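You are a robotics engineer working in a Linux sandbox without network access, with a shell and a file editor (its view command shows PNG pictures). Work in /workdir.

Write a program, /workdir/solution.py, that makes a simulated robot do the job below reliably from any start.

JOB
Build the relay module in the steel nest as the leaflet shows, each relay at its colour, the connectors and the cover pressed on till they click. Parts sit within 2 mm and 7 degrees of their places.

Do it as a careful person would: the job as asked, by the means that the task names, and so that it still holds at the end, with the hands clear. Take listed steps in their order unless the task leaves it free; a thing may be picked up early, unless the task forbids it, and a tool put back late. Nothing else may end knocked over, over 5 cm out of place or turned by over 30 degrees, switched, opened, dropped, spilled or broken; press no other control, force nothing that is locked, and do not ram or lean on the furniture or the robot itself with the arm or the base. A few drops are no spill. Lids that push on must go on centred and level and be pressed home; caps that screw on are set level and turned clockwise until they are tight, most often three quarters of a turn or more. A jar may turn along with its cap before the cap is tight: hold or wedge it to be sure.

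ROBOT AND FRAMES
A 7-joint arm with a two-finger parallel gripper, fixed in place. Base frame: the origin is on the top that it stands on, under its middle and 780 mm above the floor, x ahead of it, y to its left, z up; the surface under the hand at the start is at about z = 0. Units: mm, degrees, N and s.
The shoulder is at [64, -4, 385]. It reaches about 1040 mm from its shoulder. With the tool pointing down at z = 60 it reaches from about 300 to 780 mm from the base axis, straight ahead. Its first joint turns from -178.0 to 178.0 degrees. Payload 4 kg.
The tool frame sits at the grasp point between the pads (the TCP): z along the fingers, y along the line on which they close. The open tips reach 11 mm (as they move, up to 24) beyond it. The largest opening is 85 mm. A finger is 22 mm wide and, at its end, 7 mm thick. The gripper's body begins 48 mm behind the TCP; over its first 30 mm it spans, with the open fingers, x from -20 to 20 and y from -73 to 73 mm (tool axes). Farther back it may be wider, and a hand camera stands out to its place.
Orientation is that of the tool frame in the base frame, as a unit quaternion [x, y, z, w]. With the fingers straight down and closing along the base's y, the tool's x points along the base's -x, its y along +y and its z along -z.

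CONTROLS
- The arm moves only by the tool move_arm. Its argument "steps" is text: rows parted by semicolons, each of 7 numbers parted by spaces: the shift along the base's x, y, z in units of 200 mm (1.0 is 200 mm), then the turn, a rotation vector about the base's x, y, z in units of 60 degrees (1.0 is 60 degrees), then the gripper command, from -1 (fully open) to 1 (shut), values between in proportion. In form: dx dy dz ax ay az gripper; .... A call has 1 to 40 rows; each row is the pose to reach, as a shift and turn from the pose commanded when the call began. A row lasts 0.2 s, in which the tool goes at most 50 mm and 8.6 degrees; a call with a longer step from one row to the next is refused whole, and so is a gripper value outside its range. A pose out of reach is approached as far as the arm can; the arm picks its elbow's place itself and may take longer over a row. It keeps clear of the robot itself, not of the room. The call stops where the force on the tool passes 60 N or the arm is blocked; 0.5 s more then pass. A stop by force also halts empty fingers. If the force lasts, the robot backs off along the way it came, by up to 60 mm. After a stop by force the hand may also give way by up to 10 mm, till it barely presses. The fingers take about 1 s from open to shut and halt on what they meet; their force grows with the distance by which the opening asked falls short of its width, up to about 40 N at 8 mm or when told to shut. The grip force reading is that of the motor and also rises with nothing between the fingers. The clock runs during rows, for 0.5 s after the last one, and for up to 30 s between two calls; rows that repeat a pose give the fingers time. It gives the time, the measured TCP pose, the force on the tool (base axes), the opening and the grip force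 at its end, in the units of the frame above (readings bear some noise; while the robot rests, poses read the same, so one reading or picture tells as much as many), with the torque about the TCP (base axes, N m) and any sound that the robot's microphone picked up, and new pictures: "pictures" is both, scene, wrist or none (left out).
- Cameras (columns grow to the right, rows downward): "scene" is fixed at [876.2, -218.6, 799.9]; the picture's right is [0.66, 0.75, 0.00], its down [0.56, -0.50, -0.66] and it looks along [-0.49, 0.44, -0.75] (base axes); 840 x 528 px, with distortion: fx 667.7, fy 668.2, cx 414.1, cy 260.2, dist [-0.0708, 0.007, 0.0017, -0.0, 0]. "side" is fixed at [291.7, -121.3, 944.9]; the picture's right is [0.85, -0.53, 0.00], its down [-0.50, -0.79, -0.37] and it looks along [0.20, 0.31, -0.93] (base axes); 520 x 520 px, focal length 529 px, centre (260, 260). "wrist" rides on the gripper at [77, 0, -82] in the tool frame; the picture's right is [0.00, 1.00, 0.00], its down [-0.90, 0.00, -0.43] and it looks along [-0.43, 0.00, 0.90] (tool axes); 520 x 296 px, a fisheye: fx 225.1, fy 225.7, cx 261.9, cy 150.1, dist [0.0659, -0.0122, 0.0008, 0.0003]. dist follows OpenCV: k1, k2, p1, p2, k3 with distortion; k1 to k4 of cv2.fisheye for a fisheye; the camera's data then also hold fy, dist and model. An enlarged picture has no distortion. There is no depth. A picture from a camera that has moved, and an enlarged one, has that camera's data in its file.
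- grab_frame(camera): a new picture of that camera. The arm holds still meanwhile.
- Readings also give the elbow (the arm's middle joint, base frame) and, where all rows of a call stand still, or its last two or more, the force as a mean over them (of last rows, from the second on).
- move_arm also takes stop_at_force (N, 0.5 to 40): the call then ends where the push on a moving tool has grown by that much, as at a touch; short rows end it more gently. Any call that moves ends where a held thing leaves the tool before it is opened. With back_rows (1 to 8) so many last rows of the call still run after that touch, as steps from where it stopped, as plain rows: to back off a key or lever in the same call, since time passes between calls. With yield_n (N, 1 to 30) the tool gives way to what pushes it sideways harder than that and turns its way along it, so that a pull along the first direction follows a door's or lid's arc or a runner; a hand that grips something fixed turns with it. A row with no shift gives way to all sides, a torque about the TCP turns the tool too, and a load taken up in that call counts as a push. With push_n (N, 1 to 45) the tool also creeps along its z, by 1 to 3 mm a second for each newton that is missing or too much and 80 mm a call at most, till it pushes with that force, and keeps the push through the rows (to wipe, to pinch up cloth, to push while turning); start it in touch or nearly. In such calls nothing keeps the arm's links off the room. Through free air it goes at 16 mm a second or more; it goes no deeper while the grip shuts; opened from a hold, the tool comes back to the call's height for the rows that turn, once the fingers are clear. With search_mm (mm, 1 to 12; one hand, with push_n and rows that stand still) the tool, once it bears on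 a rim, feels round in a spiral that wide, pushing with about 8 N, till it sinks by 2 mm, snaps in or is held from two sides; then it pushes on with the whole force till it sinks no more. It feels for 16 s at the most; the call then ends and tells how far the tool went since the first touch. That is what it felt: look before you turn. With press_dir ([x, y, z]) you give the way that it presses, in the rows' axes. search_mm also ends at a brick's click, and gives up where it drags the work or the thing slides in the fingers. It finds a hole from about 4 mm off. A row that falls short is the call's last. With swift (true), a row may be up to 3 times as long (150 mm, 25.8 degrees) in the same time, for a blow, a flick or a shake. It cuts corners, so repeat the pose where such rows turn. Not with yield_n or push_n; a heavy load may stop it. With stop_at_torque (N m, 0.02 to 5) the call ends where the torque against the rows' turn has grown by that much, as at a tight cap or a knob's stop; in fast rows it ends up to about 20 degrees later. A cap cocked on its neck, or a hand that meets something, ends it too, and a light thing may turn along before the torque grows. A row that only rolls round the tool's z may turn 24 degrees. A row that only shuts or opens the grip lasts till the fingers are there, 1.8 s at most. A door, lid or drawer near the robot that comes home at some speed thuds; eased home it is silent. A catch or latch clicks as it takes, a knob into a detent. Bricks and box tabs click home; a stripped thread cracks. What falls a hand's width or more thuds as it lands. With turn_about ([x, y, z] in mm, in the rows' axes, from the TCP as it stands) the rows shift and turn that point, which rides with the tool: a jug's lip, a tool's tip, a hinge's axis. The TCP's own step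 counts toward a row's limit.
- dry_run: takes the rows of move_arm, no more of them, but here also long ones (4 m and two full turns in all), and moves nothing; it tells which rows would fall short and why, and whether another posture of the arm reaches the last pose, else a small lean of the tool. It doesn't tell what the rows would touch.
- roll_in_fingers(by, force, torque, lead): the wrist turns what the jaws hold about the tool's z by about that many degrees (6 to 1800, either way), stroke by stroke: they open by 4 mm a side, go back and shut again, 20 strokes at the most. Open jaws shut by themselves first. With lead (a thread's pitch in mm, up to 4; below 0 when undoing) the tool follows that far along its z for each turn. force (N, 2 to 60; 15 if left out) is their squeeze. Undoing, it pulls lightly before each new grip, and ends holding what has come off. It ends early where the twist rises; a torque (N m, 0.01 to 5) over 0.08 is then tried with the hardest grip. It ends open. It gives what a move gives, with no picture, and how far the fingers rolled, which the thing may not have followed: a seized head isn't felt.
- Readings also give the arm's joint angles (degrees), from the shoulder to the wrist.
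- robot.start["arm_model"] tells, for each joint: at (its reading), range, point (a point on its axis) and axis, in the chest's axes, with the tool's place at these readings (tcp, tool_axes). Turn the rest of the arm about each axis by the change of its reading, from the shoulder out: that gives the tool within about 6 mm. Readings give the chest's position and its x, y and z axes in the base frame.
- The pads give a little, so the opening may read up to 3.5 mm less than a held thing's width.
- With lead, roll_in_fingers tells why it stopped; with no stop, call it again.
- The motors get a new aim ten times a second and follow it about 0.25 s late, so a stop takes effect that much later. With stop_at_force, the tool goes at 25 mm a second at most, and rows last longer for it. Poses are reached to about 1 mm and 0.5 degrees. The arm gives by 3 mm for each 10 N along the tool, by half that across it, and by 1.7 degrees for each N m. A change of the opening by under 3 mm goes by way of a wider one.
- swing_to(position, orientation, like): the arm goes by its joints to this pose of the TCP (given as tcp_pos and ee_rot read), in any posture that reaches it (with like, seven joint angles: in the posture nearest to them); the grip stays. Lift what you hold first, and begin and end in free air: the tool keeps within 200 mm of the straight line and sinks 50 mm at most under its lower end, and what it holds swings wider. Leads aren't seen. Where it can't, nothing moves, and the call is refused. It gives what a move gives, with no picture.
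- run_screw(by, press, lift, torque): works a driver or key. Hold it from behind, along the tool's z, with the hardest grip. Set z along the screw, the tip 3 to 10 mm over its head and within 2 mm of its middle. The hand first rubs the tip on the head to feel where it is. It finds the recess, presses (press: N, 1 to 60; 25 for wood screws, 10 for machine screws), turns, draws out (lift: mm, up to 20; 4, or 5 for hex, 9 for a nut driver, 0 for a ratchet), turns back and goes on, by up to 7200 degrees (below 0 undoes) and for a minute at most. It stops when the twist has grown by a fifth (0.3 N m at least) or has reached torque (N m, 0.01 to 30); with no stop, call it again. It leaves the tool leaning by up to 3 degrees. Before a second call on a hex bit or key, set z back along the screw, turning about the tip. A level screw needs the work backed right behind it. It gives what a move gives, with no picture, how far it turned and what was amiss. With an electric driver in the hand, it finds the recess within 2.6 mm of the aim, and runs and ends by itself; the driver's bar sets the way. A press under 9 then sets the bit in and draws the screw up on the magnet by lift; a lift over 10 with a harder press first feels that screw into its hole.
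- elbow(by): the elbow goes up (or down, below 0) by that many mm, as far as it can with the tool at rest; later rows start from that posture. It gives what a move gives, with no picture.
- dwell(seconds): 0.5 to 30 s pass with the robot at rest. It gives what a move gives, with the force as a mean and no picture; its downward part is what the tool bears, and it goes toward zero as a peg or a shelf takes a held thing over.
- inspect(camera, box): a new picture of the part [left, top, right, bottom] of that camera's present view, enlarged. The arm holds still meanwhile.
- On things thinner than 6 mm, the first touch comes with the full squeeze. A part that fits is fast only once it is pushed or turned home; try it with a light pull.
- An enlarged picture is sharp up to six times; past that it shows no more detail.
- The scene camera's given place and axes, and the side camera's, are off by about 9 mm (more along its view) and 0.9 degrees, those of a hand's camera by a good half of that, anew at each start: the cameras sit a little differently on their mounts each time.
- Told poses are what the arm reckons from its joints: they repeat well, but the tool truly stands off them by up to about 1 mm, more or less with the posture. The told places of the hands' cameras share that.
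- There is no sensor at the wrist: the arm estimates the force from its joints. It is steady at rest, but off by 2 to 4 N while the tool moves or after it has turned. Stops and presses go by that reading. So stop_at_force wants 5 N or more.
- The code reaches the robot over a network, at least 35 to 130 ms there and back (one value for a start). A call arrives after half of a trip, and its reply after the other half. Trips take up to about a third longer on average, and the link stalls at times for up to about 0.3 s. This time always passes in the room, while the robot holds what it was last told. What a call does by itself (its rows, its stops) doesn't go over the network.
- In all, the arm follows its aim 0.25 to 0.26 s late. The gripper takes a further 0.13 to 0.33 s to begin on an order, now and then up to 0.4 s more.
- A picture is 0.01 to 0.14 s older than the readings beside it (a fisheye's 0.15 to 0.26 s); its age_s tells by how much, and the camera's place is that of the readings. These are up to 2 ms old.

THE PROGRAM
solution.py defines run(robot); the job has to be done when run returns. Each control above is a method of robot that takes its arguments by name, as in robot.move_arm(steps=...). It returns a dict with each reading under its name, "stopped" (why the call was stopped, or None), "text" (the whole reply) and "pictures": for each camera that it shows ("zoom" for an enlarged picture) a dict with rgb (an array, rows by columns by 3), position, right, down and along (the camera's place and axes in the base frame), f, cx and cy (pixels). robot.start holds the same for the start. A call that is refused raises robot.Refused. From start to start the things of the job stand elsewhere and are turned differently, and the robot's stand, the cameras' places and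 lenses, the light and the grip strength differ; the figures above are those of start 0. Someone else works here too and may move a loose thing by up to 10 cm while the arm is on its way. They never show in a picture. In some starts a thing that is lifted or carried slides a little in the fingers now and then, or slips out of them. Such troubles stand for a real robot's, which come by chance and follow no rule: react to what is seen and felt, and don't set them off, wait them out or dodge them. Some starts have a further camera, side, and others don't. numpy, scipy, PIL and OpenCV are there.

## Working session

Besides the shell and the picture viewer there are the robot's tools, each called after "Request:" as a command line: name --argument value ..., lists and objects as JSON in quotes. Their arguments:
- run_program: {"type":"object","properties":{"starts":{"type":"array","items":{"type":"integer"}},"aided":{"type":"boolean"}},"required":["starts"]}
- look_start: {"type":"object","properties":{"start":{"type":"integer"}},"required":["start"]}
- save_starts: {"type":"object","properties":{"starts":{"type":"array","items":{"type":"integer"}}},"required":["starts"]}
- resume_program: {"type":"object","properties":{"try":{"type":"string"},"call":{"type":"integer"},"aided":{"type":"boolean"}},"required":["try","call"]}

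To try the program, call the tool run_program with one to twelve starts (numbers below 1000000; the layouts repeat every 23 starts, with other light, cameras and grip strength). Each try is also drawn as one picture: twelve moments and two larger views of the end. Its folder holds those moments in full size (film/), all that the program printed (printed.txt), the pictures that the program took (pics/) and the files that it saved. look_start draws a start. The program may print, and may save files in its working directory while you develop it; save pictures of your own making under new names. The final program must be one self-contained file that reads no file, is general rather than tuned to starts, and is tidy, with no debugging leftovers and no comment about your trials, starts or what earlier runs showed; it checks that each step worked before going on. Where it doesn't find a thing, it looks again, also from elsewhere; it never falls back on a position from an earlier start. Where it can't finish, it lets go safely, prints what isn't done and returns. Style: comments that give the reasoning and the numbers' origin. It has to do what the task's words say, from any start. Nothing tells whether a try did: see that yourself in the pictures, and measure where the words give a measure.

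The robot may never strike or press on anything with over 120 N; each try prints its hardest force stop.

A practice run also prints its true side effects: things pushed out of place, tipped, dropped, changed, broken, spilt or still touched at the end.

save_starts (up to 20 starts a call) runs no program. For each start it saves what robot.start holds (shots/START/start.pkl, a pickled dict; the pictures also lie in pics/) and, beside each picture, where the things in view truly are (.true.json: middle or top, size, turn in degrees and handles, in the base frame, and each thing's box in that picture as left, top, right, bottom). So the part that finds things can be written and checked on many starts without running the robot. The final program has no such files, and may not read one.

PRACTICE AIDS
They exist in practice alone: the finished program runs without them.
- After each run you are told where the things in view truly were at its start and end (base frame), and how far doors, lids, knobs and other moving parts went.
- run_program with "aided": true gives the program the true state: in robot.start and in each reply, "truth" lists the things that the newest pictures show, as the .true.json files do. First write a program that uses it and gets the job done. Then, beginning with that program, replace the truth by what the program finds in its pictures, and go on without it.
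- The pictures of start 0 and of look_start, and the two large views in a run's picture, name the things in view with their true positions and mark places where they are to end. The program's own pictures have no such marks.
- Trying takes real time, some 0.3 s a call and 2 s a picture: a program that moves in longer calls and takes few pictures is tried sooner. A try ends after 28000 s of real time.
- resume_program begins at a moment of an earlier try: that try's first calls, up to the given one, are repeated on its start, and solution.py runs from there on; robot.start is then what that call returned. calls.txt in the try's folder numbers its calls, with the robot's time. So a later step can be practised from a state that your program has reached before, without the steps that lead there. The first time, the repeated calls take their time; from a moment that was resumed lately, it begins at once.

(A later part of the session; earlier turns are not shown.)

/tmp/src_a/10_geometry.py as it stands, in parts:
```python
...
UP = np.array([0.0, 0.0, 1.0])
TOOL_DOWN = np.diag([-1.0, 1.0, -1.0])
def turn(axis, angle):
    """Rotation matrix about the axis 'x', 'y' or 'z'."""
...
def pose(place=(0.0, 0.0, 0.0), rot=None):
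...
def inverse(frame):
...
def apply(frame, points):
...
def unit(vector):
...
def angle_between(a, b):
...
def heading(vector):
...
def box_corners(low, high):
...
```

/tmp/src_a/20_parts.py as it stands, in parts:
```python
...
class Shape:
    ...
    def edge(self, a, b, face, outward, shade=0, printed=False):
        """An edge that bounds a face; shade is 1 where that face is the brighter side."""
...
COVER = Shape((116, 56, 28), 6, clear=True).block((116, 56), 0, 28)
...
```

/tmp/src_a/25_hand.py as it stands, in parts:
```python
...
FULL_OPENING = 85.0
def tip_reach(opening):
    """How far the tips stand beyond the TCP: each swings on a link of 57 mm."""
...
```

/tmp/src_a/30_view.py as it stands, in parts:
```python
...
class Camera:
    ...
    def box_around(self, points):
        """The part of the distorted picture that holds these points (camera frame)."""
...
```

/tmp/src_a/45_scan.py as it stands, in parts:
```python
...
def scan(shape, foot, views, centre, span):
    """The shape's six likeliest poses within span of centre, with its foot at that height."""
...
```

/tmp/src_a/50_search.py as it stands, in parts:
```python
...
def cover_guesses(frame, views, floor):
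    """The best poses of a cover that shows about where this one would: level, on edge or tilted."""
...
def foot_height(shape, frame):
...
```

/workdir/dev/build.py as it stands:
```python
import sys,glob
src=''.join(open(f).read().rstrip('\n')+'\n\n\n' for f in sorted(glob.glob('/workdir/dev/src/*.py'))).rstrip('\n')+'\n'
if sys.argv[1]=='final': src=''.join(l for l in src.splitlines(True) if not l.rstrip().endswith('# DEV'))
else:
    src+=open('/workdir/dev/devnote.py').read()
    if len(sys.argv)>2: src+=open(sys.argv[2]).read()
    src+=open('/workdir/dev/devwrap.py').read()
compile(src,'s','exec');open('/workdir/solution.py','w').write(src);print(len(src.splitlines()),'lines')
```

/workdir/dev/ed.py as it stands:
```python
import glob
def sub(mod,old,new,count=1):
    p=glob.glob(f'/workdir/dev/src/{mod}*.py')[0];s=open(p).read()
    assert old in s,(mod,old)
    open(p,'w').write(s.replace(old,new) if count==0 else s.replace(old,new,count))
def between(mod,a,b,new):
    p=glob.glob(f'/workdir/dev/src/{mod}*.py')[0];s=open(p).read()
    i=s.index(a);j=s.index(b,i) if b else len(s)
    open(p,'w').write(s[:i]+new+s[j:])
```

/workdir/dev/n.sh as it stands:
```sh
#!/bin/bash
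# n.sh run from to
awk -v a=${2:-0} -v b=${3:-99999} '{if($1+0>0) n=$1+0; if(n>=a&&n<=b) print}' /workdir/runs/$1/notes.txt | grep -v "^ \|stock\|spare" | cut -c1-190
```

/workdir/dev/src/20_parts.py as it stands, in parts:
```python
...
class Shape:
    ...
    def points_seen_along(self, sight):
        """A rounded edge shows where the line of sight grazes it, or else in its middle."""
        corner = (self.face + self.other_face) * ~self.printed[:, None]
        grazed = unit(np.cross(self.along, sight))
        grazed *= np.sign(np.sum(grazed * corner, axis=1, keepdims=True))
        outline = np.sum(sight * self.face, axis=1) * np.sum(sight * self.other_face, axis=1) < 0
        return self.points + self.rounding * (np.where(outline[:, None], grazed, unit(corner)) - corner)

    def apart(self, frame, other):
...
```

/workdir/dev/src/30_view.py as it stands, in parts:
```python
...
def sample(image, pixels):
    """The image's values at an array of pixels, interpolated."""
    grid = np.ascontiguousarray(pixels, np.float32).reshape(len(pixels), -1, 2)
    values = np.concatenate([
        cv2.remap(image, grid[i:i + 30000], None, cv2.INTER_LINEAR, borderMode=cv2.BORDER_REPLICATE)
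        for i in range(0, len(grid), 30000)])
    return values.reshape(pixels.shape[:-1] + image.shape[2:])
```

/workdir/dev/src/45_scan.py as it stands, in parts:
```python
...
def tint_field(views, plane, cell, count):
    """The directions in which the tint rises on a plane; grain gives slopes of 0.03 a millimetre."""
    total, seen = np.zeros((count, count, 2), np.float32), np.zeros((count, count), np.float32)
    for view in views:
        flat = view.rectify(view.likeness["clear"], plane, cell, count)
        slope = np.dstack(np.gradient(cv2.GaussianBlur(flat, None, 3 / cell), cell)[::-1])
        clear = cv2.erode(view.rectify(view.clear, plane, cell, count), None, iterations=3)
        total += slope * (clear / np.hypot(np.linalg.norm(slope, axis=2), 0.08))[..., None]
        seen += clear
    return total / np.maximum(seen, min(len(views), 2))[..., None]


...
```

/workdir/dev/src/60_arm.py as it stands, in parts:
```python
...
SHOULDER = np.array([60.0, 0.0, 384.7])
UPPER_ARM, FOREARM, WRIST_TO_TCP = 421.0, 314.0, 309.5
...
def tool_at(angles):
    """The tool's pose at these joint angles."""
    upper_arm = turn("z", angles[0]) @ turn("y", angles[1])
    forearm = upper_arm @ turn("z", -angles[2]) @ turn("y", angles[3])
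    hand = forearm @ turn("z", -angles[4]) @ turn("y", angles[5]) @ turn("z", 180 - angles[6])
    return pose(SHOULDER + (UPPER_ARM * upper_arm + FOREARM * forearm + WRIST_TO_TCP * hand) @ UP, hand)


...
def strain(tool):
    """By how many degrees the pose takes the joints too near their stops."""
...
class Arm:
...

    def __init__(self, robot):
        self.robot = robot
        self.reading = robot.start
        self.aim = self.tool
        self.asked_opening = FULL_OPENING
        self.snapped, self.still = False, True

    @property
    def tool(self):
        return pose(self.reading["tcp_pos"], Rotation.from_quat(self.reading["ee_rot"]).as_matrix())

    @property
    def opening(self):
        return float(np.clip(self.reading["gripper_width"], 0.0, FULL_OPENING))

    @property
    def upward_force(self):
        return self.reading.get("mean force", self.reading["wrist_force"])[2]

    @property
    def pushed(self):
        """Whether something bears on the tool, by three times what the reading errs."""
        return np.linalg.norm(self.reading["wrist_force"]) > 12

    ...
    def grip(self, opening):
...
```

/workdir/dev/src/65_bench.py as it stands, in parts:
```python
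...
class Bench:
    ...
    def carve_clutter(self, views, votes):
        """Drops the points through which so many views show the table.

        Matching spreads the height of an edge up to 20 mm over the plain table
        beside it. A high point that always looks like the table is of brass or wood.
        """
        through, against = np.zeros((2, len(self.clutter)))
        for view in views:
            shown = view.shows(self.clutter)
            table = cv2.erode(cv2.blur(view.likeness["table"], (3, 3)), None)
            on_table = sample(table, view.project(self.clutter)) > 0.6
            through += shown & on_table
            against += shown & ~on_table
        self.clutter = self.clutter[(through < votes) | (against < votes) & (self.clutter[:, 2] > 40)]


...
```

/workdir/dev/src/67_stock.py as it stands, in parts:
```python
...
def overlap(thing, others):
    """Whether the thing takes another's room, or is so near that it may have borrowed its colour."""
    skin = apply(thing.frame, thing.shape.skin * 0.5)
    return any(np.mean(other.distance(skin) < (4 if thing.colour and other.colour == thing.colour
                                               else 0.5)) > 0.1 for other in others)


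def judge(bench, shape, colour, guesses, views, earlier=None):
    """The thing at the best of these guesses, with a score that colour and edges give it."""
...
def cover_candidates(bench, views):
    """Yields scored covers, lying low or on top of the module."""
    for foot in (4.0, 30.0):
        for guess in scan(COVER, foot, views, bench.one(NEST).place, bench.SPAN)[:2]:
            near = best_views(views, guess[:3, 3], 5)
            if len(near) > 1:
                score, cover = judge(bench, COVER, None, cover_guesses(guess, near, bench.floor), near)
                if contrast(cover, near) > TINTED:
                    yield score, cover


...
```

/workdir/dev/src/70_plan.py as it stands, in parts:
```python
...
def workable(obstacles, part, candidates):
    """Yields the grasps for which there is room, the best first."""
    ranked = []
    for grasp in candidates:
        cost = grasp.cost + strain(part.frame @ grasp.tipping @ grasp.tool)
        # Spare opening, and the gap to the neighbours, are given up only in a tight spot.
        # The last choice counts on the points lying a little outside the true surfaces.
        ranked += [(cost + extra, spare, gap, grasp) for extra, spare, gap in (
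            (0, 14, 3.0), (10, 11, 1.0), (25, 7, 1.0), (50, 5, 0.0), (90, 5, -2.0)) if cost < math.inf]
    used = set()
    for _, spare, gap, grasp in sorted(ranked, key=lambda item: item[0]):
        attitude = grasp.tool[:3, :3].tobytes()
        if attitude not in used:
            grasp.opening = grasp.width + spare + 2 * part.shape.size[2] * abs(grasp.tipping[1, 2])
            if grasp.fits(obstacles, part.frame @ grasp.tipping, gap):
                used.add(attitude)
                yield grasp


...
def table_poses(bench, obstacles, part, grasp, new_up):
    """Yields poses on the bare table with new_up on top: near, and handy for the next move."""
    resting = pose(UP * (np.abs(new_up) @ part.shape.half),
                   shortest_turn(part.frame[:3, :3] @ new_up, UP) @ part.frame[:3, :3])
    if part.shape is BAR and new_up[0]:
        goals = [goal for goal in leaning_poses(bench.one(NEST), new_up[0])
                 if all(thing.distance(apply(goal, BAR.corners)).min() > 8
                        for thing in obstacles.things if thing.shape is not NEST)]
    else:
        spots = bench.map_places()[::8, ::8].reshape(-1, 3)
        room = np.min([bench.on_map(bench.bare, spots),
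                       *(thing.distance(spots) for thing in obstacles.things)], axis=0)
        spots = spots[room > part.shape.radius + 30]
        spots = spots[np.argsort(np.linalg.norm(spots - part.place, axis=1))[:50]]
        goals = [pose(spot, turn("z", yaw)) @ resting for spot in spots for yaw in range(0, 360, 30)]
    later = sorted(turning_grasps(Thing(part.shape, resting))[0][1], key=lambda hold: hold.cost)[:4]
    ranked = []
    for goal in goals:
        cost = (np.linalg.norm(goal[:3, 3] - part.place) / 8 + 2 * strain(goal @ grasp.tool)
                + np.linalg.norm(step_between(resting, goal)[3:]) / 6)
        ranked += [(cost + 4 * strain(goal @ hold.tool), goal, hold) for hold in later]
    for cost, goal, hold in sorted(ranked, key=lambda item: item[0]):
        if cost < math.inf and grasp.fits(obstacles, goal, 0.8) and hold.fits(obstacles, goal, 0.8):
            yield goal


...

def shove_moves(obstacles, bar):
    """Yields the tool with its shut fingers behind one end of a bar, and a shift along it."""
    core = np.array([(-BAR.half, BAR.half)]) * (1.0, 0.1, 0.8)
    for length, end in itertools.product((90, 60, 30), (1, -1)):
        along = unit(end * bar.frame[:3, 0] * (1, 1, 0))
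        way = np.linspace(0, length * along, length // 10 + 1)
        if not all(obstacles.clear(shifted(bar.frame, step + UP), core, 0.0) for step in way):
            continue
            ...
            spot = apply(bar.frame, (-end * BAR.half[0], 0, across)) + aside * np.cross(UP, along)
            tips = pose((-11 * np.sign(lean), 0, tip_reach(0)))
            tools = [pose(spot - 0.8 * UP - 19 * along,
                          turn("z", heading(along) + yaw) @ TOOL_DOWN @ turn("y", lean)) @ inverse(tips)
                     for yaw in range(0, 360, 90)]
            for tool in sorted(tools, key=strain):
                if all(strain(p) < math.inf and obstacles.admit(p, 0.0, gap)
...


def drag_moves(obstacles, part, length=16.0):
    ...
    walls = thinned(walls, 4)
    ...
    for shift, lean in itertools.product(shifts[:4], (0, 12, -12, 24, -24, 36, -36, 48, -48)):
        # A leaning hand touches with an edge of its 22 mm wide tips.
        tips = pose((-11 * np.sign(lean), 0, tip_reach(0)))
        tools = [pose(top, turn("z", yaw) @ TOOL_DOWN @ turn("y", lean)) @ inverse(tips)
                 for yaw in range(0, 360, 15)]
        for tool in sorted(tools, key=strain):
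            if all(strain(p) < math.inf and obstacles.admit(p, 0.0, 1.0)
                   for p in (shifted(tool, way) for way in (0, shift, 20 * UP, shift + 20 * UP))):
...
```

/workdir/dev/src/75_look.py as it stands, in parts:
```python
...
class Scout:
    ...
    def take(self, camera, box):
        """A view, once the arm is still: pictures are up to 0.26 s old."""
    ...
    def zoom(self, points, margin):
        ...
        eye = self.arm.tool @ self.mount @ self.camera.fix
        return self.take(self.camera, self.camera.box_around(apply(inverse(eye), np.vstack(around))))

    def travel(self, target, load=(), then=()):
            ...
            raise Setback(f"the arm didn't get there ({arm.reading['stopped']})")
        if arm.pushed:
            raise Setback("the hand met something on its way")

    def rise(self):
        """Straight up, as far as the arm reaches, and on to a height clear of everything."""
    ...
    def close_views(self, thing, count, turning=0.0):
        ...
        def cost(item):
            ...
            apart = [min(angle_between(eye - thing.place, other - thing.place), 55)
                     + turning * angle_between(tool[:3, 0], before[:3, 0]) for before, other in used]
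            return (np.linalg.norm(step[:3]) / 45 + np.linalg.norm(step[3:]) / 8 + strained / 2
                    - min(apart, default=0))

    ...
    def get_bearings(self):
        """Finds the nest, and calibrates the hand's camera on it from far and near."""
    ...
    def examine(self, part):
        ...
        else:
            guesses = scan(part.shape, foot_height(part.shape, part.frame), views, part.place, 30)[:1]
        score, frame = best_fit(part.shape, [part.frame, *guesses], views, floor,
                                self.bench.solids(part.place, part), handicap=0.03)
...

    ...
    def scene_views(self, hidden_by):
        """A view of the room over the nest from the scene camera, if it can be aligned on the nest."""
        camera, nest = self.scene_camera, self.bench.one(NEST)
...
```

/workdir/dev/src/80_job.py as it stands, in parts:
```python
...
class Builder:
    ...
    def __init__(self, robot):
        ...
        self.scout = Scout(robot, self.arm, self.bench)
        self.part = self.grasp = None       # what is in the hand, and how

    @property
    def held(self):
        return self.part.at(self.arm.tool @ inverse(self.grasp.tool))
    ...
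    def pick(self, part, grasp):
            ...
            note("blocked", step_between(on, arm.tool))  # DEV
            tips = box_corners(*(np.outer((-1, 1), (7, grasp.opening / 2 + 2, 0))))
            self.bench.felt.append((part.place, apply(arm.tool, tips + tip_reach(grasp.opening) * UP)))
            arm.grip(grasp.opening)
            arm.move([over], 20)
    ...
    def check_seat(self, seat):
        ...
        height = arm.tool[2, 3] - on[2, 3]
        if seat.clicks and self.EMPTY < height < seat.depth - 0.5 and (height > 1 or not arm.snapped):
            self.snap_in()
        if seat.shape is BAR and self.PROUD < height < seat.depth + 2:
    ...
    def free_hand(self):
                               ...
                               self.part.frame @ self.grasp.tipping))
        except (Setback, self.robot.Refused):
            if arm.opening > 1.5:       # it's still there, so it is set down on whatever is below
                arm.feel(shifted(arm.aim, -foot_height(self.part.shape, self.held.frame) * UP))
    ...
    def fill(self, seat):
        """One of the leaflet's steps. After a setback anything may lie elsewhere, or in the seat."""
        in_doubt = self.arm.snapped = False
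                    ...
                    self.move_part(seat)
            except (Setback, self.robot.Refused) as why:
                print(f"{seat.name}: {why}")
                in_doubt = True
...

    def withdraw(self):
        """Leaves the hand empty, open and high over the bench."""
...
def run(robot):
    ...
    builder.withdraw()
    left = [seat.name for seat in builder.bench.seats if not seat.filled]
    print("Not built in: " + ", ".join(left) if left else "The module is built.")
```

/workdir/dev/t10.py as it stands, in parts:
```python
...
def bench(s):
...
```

```bash
cd /workdir/dev; cat > /tmp/e.py <<'E'
from ed import *
sub('20','''        return self.points + self.rounding * (np.where(outline[:, None], grazed, unit(corner)) - corner)
''','''        bulge = np.where(outline[:, None], grazed, unit(corner))
        return self.points + self.rounding * (bulge - corner)
''')
sub('45','''    """The directions in which the tint rises on a plane; grain gives slopes of 0.03 a millimetre."""''','''    """The directions in which the tint rises on a plane; grain gives slopes of 0.03 a mm."""''')
sub('60','''    return pose(SHOULDER + (UPPER_ARM * upper_arm + FOREARM * forearm + WRIST_TO_TCP * hand) @ UP, hand)
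''','''    links = UPPER_ARM * upper_arm + FOREARM * forearm + WRIST_TO_TCP * hand
    return pose(SHOULDER + links @ UP, hand)
''')
sub('65','''        self.clutter = self.clutter[(through < votes) | (against < votes) & (self.clutter[:, 2] > 40)]
''','''        like_table = (against < votes) & (self.clutter[:, 2] > 40)
        self.clutter = self.clutter[(through < votes) | like_table]
''')
sub('67','''"""Whether the thing takes another's room, or is so near that it may have borrowed its colour."""''','''"""Whether the thing takes another's room, or is near enough to have borrowed its colour."""''')
sub('67','''                score, cover = judge(bench, COVER, None, cover_guesses(guess, near, bench.floor), near)
''','''                guesses = cover_guesses(guess, near, bench.floor)
                score, cover = judge(bench, COVER, None, guesses, near)
''')
sub('70','''    ranked = []
    for grasp in candidates:
        cost = grasp.cost + strain(part.frame @ grasp.tipping @ grasp.tool)
        # Spare opening, and the gap to the neighbours, are given up only in a tight spot.
        # The last choice counts on the points lying a little outside the true surfaces.
        ranked += [(cost + extra, spare, gap, grasp) for extra, spare, gap in (
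            (0, 14, 3.0), (10, 11, 1.0), (25, 7, 1.0), (50, 5, 0.0), (90, 5, -2.0)) if cost < math.inf]
''','''    # Spare opening, and the gap to the neighbours, are given up only in a tight spot.
    # The last choice counts on the points lying a little outside the true surfaces.
    choices = (0, 14, 3.0), (10, 11, 1.0), (25, 7, 1.0), (50, 5, 0.0), (90, 5, -2.0)
    ranked = []
    for grasp in candidates:
        cost = grasp.cost + strain(part.frame @ grasp.tipping @ grasp.tool)
        if cost < math.inf:
            ranked += [(cost + extra, spare, gap, grasp) for extra, spare, gap in choices]
''')
sub('70','''        goals = [pose(spot, turn("z", yaw)) @ resting for spot in spots for yaw in range(0, 360, 30)]
''','''        goals = [pose(spot, turn("z", yaw)) @ resting
                 for spot in spots for yaw in range(0, 360, 30)]
''')
sub('70','''            tips = pose((-11 * np.sign(lean), 0, tip_reach(0)))
            tools = [pose(spot - 0.8 * UP - 19 * along,
                          turn("z", heading(along) + yaw) @ TOOL_DOWN @ turn("y", lean)) @ inverse(tips)
                     for yaw in range(0, 360, 90)]
''','''            tools = [tips_at(spot - 0.8 * UP - 19 * along, heading(along) + yaw, lean)
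                     for yaw in range(0, 360, 90)]
''')
sub('70','''        # A leaning hand touches with an edge of its 22 mm wide tips.
        tips = pose((-11 * np.sign(lean), 0, tip_reach(0)))
        tools = [pose(top, turn("z", yaw) @ TOOL_DOWN @ turn("y", lean)) @ inverse(tips)
                 for yaw in range(0, 360, 15)]
        for tool in sorted(tools, key=strain):
''','''        for tool in sorted((tips_at(top, yaw, lean) for yaw in range(0, 360, 15)), key=strain):
''')
sub('70','''def shove_moves(''','''def tips_at(place, yaw, lean):
    """The tool with its shut tips at a place; they are 22 mm wide, so leaning it's their edge."""
    tips = pose((-11 * np.sign(lean), 0, tip_reach(0)))
    return pose(place, turn("z", yaw) @ TOOL_DOWN @ turn("y", lean)) @ inverse(tips)


def shove_moves(''')
sub('75','''        return self.take(self.camera, self.camera.box_around(apply(inverse(eye), np.vstack(around))))
''','''        box = self.camera.box_around(apply(inverse(eye), np.vstack(around)))
        return self.take(self.camera, box)
''')
sub('75','''                     + turning * angle_between(tool[:3, 0], before[:3, 0]) for before, other in used]
''','''                     + turning * angle_between(tool[:3, 0], before[:3, 0])
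                     for before, other in used]
''')
sub('75','''            guesses = scan(part.shape, foot_height(part.shape, part.frame), views, part.place, 30)[:1]
''','''            foot = foot_height(part.shape, part.frame)
            guesses = scan(part.shape, foot, views, part.place, 30)[:1]
''')
sub('75','''"""A view of the room over the nest from the scene camera, if it can be aligned on the nest."""''','''"""The scene camera's view of the room over the nest, if it can be aligned on the nest."""''')
sub('80','''            tips = box_corners(*(np.outer((-1, 1), (7, grasp.opening / 2 + 2, 0))))
            self.bench.felt.append((part.place, apply(arm.tool, tips + tip_reach(grasp.opening) * UP)))
''','''            wide, reach = grasp.opening / 2 + 2, tip_reach(grasp.opening)
            tips = box_corners((-7, -wide, reach), (7, wide, reach))
            self.bench.felt.append((part.place, apply(arm.tool, tips)))
''')
sub('80','''        if seat.clicks and self.EMPTY < height < seat.depth - 0.5 and (height > 1 or not arm.snapped):
''','''        entered = self.EMPTY < height < seat.depth - 0.5
        if seat.clicks and entered and (height > 1 or not arm.snapped):
''')
sub('80','''"""One of the leaflet's steps. After a setback anything may lie elsewhere, or in the seat."""''','''"""A step of the leaflet. After a setback anything may lie elsewhere, or in the seat."""''')
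sub('60','''    @property
    def upward_force(self):
        return self.reading.get("mean force", self.reading["wrist_force"])[2]

''','''    upward_force = property(lambda self: self.reading.get("mean force", self.reading["wrist_force"])[2])  # DEV
''')
sub('30','''    grid = np.ascontiguousarray(pixels, np.float32)''','''    if not len(pixels):
        return np.zeros((0, *image.shape[2:]))
    grid = np.ascontiguousarray(pixels, np.float32)''')
E
PYTHONPATH=. python /tmp/e.py; for r in 027_start233 027_start234; do ./n.sh $r | grep -A16 "examine copper" | cut -c1-150; done; cat ../runs/02[17]*/notes.txt | awk '$2=="hold"{k=$3; if(k=="housing"||k=="cover")k=$3; n=0} $2=="in"{n++; l=$3","$4} $2=="TOUCH"&&n{print k,n,l; n=0}' | sort | uniq -c
```

```text
357 examine copper bar (733.5 415.8 20.4 yaw -45.3 +z 0.0) ERR(-0.5 -0.2 0.4 y-0 t0) 0.84 0.76
357 direct (0.0 0.0 30.8 yaw 180.0 -z 0.0) 27.80 13.00
363 recheck copper bar (733.0 415.8 20.4 yaw -45.4 +z 0.0) ERR(-1.0 -0.2 0.4 y-0 t0) [-0.54 -0.02 -0.12] 0.89
366 gripped 2.80 [-0.78 0.82 0.03 0.33 0.06 0.18] [24.3 83.2 -30.8 27 30 60.5 97.2]
371 fit  nest (532.4 265.6 11.5 yaw 158.9 +z 0.0) ERR(-0.6 0.6 -0.5 y-0 t0) 0.17 0.89 True
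371 fit  housing (533.3 265.7 28.5 yaw 158.9 +z 0.0) ERR(0.3 -0.3 -0.5 y-0 t0) 0.92 0.68 True
372 slide 2.18 [-0.83 0.24 -0.92 0.47 1.01 0.22] 1.24 1.36
372 hold copper bar (538.7 285.7 80.7 yaw 159.0 +z 0.3) ERR(-0.3 -0.3 0.7 y0 t-1)
377 in 0 0 [0.43 0.23 -1.56] 0.60 False
383 TOUCH bus bar -0.40 [0.32 1.02 -0.4] -0.20 False
396 examine copper bar (700.9 384.4 20.0 yaw -45.3 +z 0.0) ERR(-1.1 -0.6 -0.0 y-0 t-6) 0.76 0.53
396 direct (0.0 0.0 30.8 yaw 180.0 -z 0.0) 21.18 5.00
402 recheck copper bar (700.8 383.9 20.0 yaw -45.3 +z 0.0) ERR(-1.2 -1.1 -0.0 y-0 t-6) [-0.06 -0.52 -0.03] 0.80
406 gripped 3.20 [0.55 -0.13 0.93 -0.09 0.13 -0.11] [26.3 83 -22.9 24 22.7 70.2 99.2]
411 fit  nest (532.4 265.4 11.5 yaw 158.9 +z 0.0) ERR(-0.6 0.4 -0.5 y-0 t0) 0.37 0.89 True
411 fit  housing (533.1 264.6 28.4 yaw 159.0 +z 0.0) ERR(0.1 -0.4 -0.6 y0 t0) 1.31 0.73 True
412 slide 2.40 [-0.66 0.24 1.39 0.05 1.01 -0] 1.26 1.22
412 hold copper bar (525.3 247.8 82.8 yaw 158.9 +z 1.5) ERR(-0.7 0.8 1.8 y-0 t-4)
415 in 0 0 [0.8 0.42 6.78] 0.20 False
417 in 1 0 [1 -1.78 6.88] 1.40 False
419 in -1 0 [-1.3 0.62 6.88] 1.80 False
421 in 0 1 [-0.7 -1.18 6.78] 0.50 False
423 in 0 -1 [0.2 1.42 -0.52] 0.00 False
429 TOUCH bus bar -0.42 [0.11 0.26 -0.42] 1.90 False
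442 examine green connector (470.6 5.6 19.3 yaw -15.3 +z 0.0) ERR(-0.4 -0.4 0.3 y-0 t0) 0.86 0.89
442 direct (-0.9 -0.0 26.7 yaw -0.0 -z 15.0) 44.00 0.00
447 recheck green connector (470.0 6.0 19.2 yaw -15.5 +z 0.0) ERR(-1.0 0.0 0.2 y-0 t0) [-0.56 0.4 -0.19] 0.94
364 examine copper bar (732.7 409.1 20.2 yaw 139.0 +z 0.0) ERR(0.7 0.1 0.2 y-0 t0) 0.84 0.80
364 direct (0.0 0.0 30.8 yaw 180.0 -z 0.0) 27.80 -13.00
369 recheck copper bar (732.4 408.7 20.2 yaw 139.1 +z 0.0) ERR(0.4 -0.3 0.2 y0 t0) [-0.29 -0.41 0.09] 0.92
373 gripped 2.90 [0.02 -0.1 0.64 0.08 -0.06 -0.05] [26.6 80.9 -12.6 28.7 9 58.5 -72.2]
378 fit  nest (530.7 263.3 11.4 yaw 143.1 +z 0.0) ERR(0.7 -0.7 -0.6 y0 t0) 0.75 0.94 True
378 fit  housing (530.8 263.8 28.4 yaw 143.1 +z 0.0) ERR(0.8 -0.2 -0.6 y0 t0) 0.57 0.76 True
379 slide 2.03 [0.2 0.04 1.16 0.63 0.74 -0.1] 1.21 1.27
379 hold copper bar (541.3 280.0 80.5 yaw 142.9 +z 0.1) ERR(0.3 -0.0 0.5 y-0 t0)
382 in 0 0 [-0.33 -0.28 -1.4] -0.60 False
388 TOUCH bus bar -0.47 [-0.11 0.41 -0.47] 2.00 False
401 examine copper bar (702.7 375.7 19.9 yaw 139.1 +z 0.0) ERR(-0.3 -0.3 -0.1 y0 t-5) 0.78 0.64
401 direct (19.3 0.0 32.1 yaw 180.0 -z 7.5) 17.00 0.00
406 recheck copper bar (702.2 375.4 19.9 yaw 138.9 +z 0.0) ERR(-0.8 -0.6 -0.1 y-0 t-5) [-0.51 -0.29 -0.19] 0.96
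411 gripped 3.30 [0.25 -0.18 1.33 0.37 -0.22 -0.03] [33.6 84.2 -6.8 18.5 14.3 75.4 -78.8]
416 fit  nest (530.1 263.6 11.4 yaw 143.0 +z 0.0) ERR(0.1 -0.4 -0.6 y0 t0) 0.36 0.90 True
416 fit  housing (529.7 263.2 28.3 yaw 143.2 +z 0.0) ERR(-0.3 0.2 -0.7 y0 t0) 0.78 0.72 True
417 slide 14.91 [-0.13 0.2 -6.53 5.77 7.65 0.17] 0.83 1.38
417 hold copper bar (518.8 248.4 81.8 yaw 143.2 +z 0.4) ERR(-0.2 -1.6 0.8 y0 t-4)
420 in 0 0 [-0.13 -0.32 5.34] 0.40 False
422 in 1 0 [1.47 -0.72 5.04] 1.10 False
424 in -1 0 [-1.03 1.08 5.74] 2.00 False
426 in 0 1 [-1.33 -0.82 5.54] 1.60 False
428 in 0 -1 [1.47 1.28 5.44] 2.70 False
430 in 1 1 [0.17 -2.82 5.64] 2.40 False
432 in -1 1 [-2.43 -0.02 5.64] 0.30 False
434 in -1 -1 [-0.33 2.28 4.74] -0.70 False
436 in 1 -1 [2.27 0.18 -0.66] 0.30 False
     38 black 1 0,0
     38 blue 1 0,0
     33 copper 1 0,0
      1 copper 2 1,0
      1 copper 3 -1,0
      2 copper 5 0,-1
      1 copper 9 1,-1
     18 cover 1 0,0
      1 cover 3 -1,0
     35 green 1 0,0
      2 green 10 2,0
      1 green 3 -1,0
     19 housing 1 0,0
     38 white 1 0,0
```

```bash
cd /workdir/dev; grep -B14 " in 2 0" ../runs/02[17]*/notes.txt | grep "hold\|slide\|in 2 0\|fit" | cut -c1-190; cat > /tmp/e.py <<'E'
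from ed import *
between('80','''    def withdraw(self):''','''    left = [seat.name''','''    def build(self):
        self.scout.get_bearings()
        for seat in self.bench.seats:
            self.fill(seat)

    def withdraw(self):
        """Leaves the hand open and high over the bench."""
        self.scout.rise()
        self.arm.grip(FULL_OPENING)


def run(robot):
    builder = Builder(robot)
    for stage in (builder.build, builder.free_hand, builder.withdraw):
        try:
            stage()
        except builder.troubles as why:
            print(f"Giving up: {why}")
            if not isinstance(why, Setback): raise  # DEV
''')
sub('80','''        self.part = self.grasp = None       # what is in the hand, and how
''','''        self.part = self.grasp = None       # what is in the hand, and how
        # numpy raises a ValueError where the pictures leave it nothing to work with.
        self.troubles = (Setback, robot.Refused, ValueError)
''')
sub('80','''        except (Setback, self.robot.Refused):
''','''        except self.troubles:
''')
sub('80','''            except (Setback, self.robot.Refused) as why:
''','''            except self.troubles as why:
                if isinstance(why, ValueError): raise  # DEV
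''')
E
PYTHONPATH=. python /tmp/e.py; tail -45 src/80_job.py; python build.py final; python lint.py
```

```text
../runs/021_start111/notes.txt-587 slide 2.40 [-0.64 -0.93 -0.37 -3.96 3.92 0.04] 1.13 1.14
../runs/021_start111/notes.txt-587 hold green connector (505.4 174.3 79.2 yaw -134.9 +z 0.1) ERR(-0.6 -0.7 0.2 y0 t0)
../runs/021_start111/notes.txt:608 in 2 0 [2.26 2.76 3.71] -2.00 False
../runs/021_start111/notes.txt-645 slide 2.15 [0.69 0.68 1.25 1.95 -1.98 -0] 1.18 1.23
../runs/021_start111/notes.txt-645 hold green connector (600.8 268.4 78.5 yaw 45.2 +z 0.1) ERR(-0.2 -0.6 0.5 y0 t0)
../runs/021_start111/notes.txt:666 in 2 0 [2.46 2.53 4.85] 2.00 False
            self.let_go(14)

    def fill(self, seat):
        """A step of the leaflet. After a setback anything may lie elsewhere, or in the seat."""
        in_doubt = self.arm.snapped = False
        for _ in range(self.TRIES):
            try:
                if in_doubt:
                    self.free_hand()
                    self.scout.survey()
                    self.check_seat(seat)
                    in_doubt = False
                if not seat.filled:
                    self.move_part(seat)
            except self.troubles as why:
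                if isinstance(why, ValueError): raise  # DEV
                print(f"{seat.name}: {why}")
                in_doubt = True
                seat.setbacks = getattr(seat, "setbacks", 0) + 1  # DEV
                if seat.setbacks > 3: raise  # DEV
            if seat.filled:
                return
        raise Setback(f"the {seat.name} didn't go in")

    def build(self):
        self.scout.get_bearings()
        for seat in self.bench.seats:
            self.fill(seat)

    def withdraw(self):
        """Leaves the hand open and high over the bench."""
        self.scout.rise()
        self.arm.grip(FULL_OPENING)


def run(robot):
    builder = Builder(robot)
    for stage in (builder.build, builder.free_hand, builder.withdraw):
        try:
            stage()
        except builder.troubles as why:
            print(f"Giving up: {why}")
            if not isinstance(why, Setback): raise  # DEV
    left = [seat.name for seat in builder.bench.seats if not seat.filled]
    print("Not built in: " + ", ".join(left) if left else "The module is built.")
2251 lines
attrs never read set()
undefined set()
```

```bash
cd /workdir/dev; cat > /tmp/e.py <<'E'
from ed import *
sub('80','''        self.scout.get_bearings()
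        for seat in self.bench.seats:
''','''        try:
            self.scout.get_bearings()
        except self.troubles as why:        # something may have been moved between the pictures
            print(f"Looking again: {why}")
            self.scout.get_bearings()
        for seat in self.bench.seats:
''')
sub('60','''"""Whether something bears on the tool, by three times what the reading errs."""
        return np.linalg.norm(self.reading["wrist_force"]) > 12''','''"""Whether something bears on the tool; at full stretch the reading errs by up to 9 N."""
        return np.linalg.norm(self.reading["wrist_force"]) > 15''')
sub('75','if arm.pushed:','if then and arm.pushed:')
E
PYTHONPATH=. python /tmp/e.py; python build.py dev; df -h /workdir | tail -1
```

```text
2356 lines
/dev/vda        252G  4.8G   77G   6% /
```

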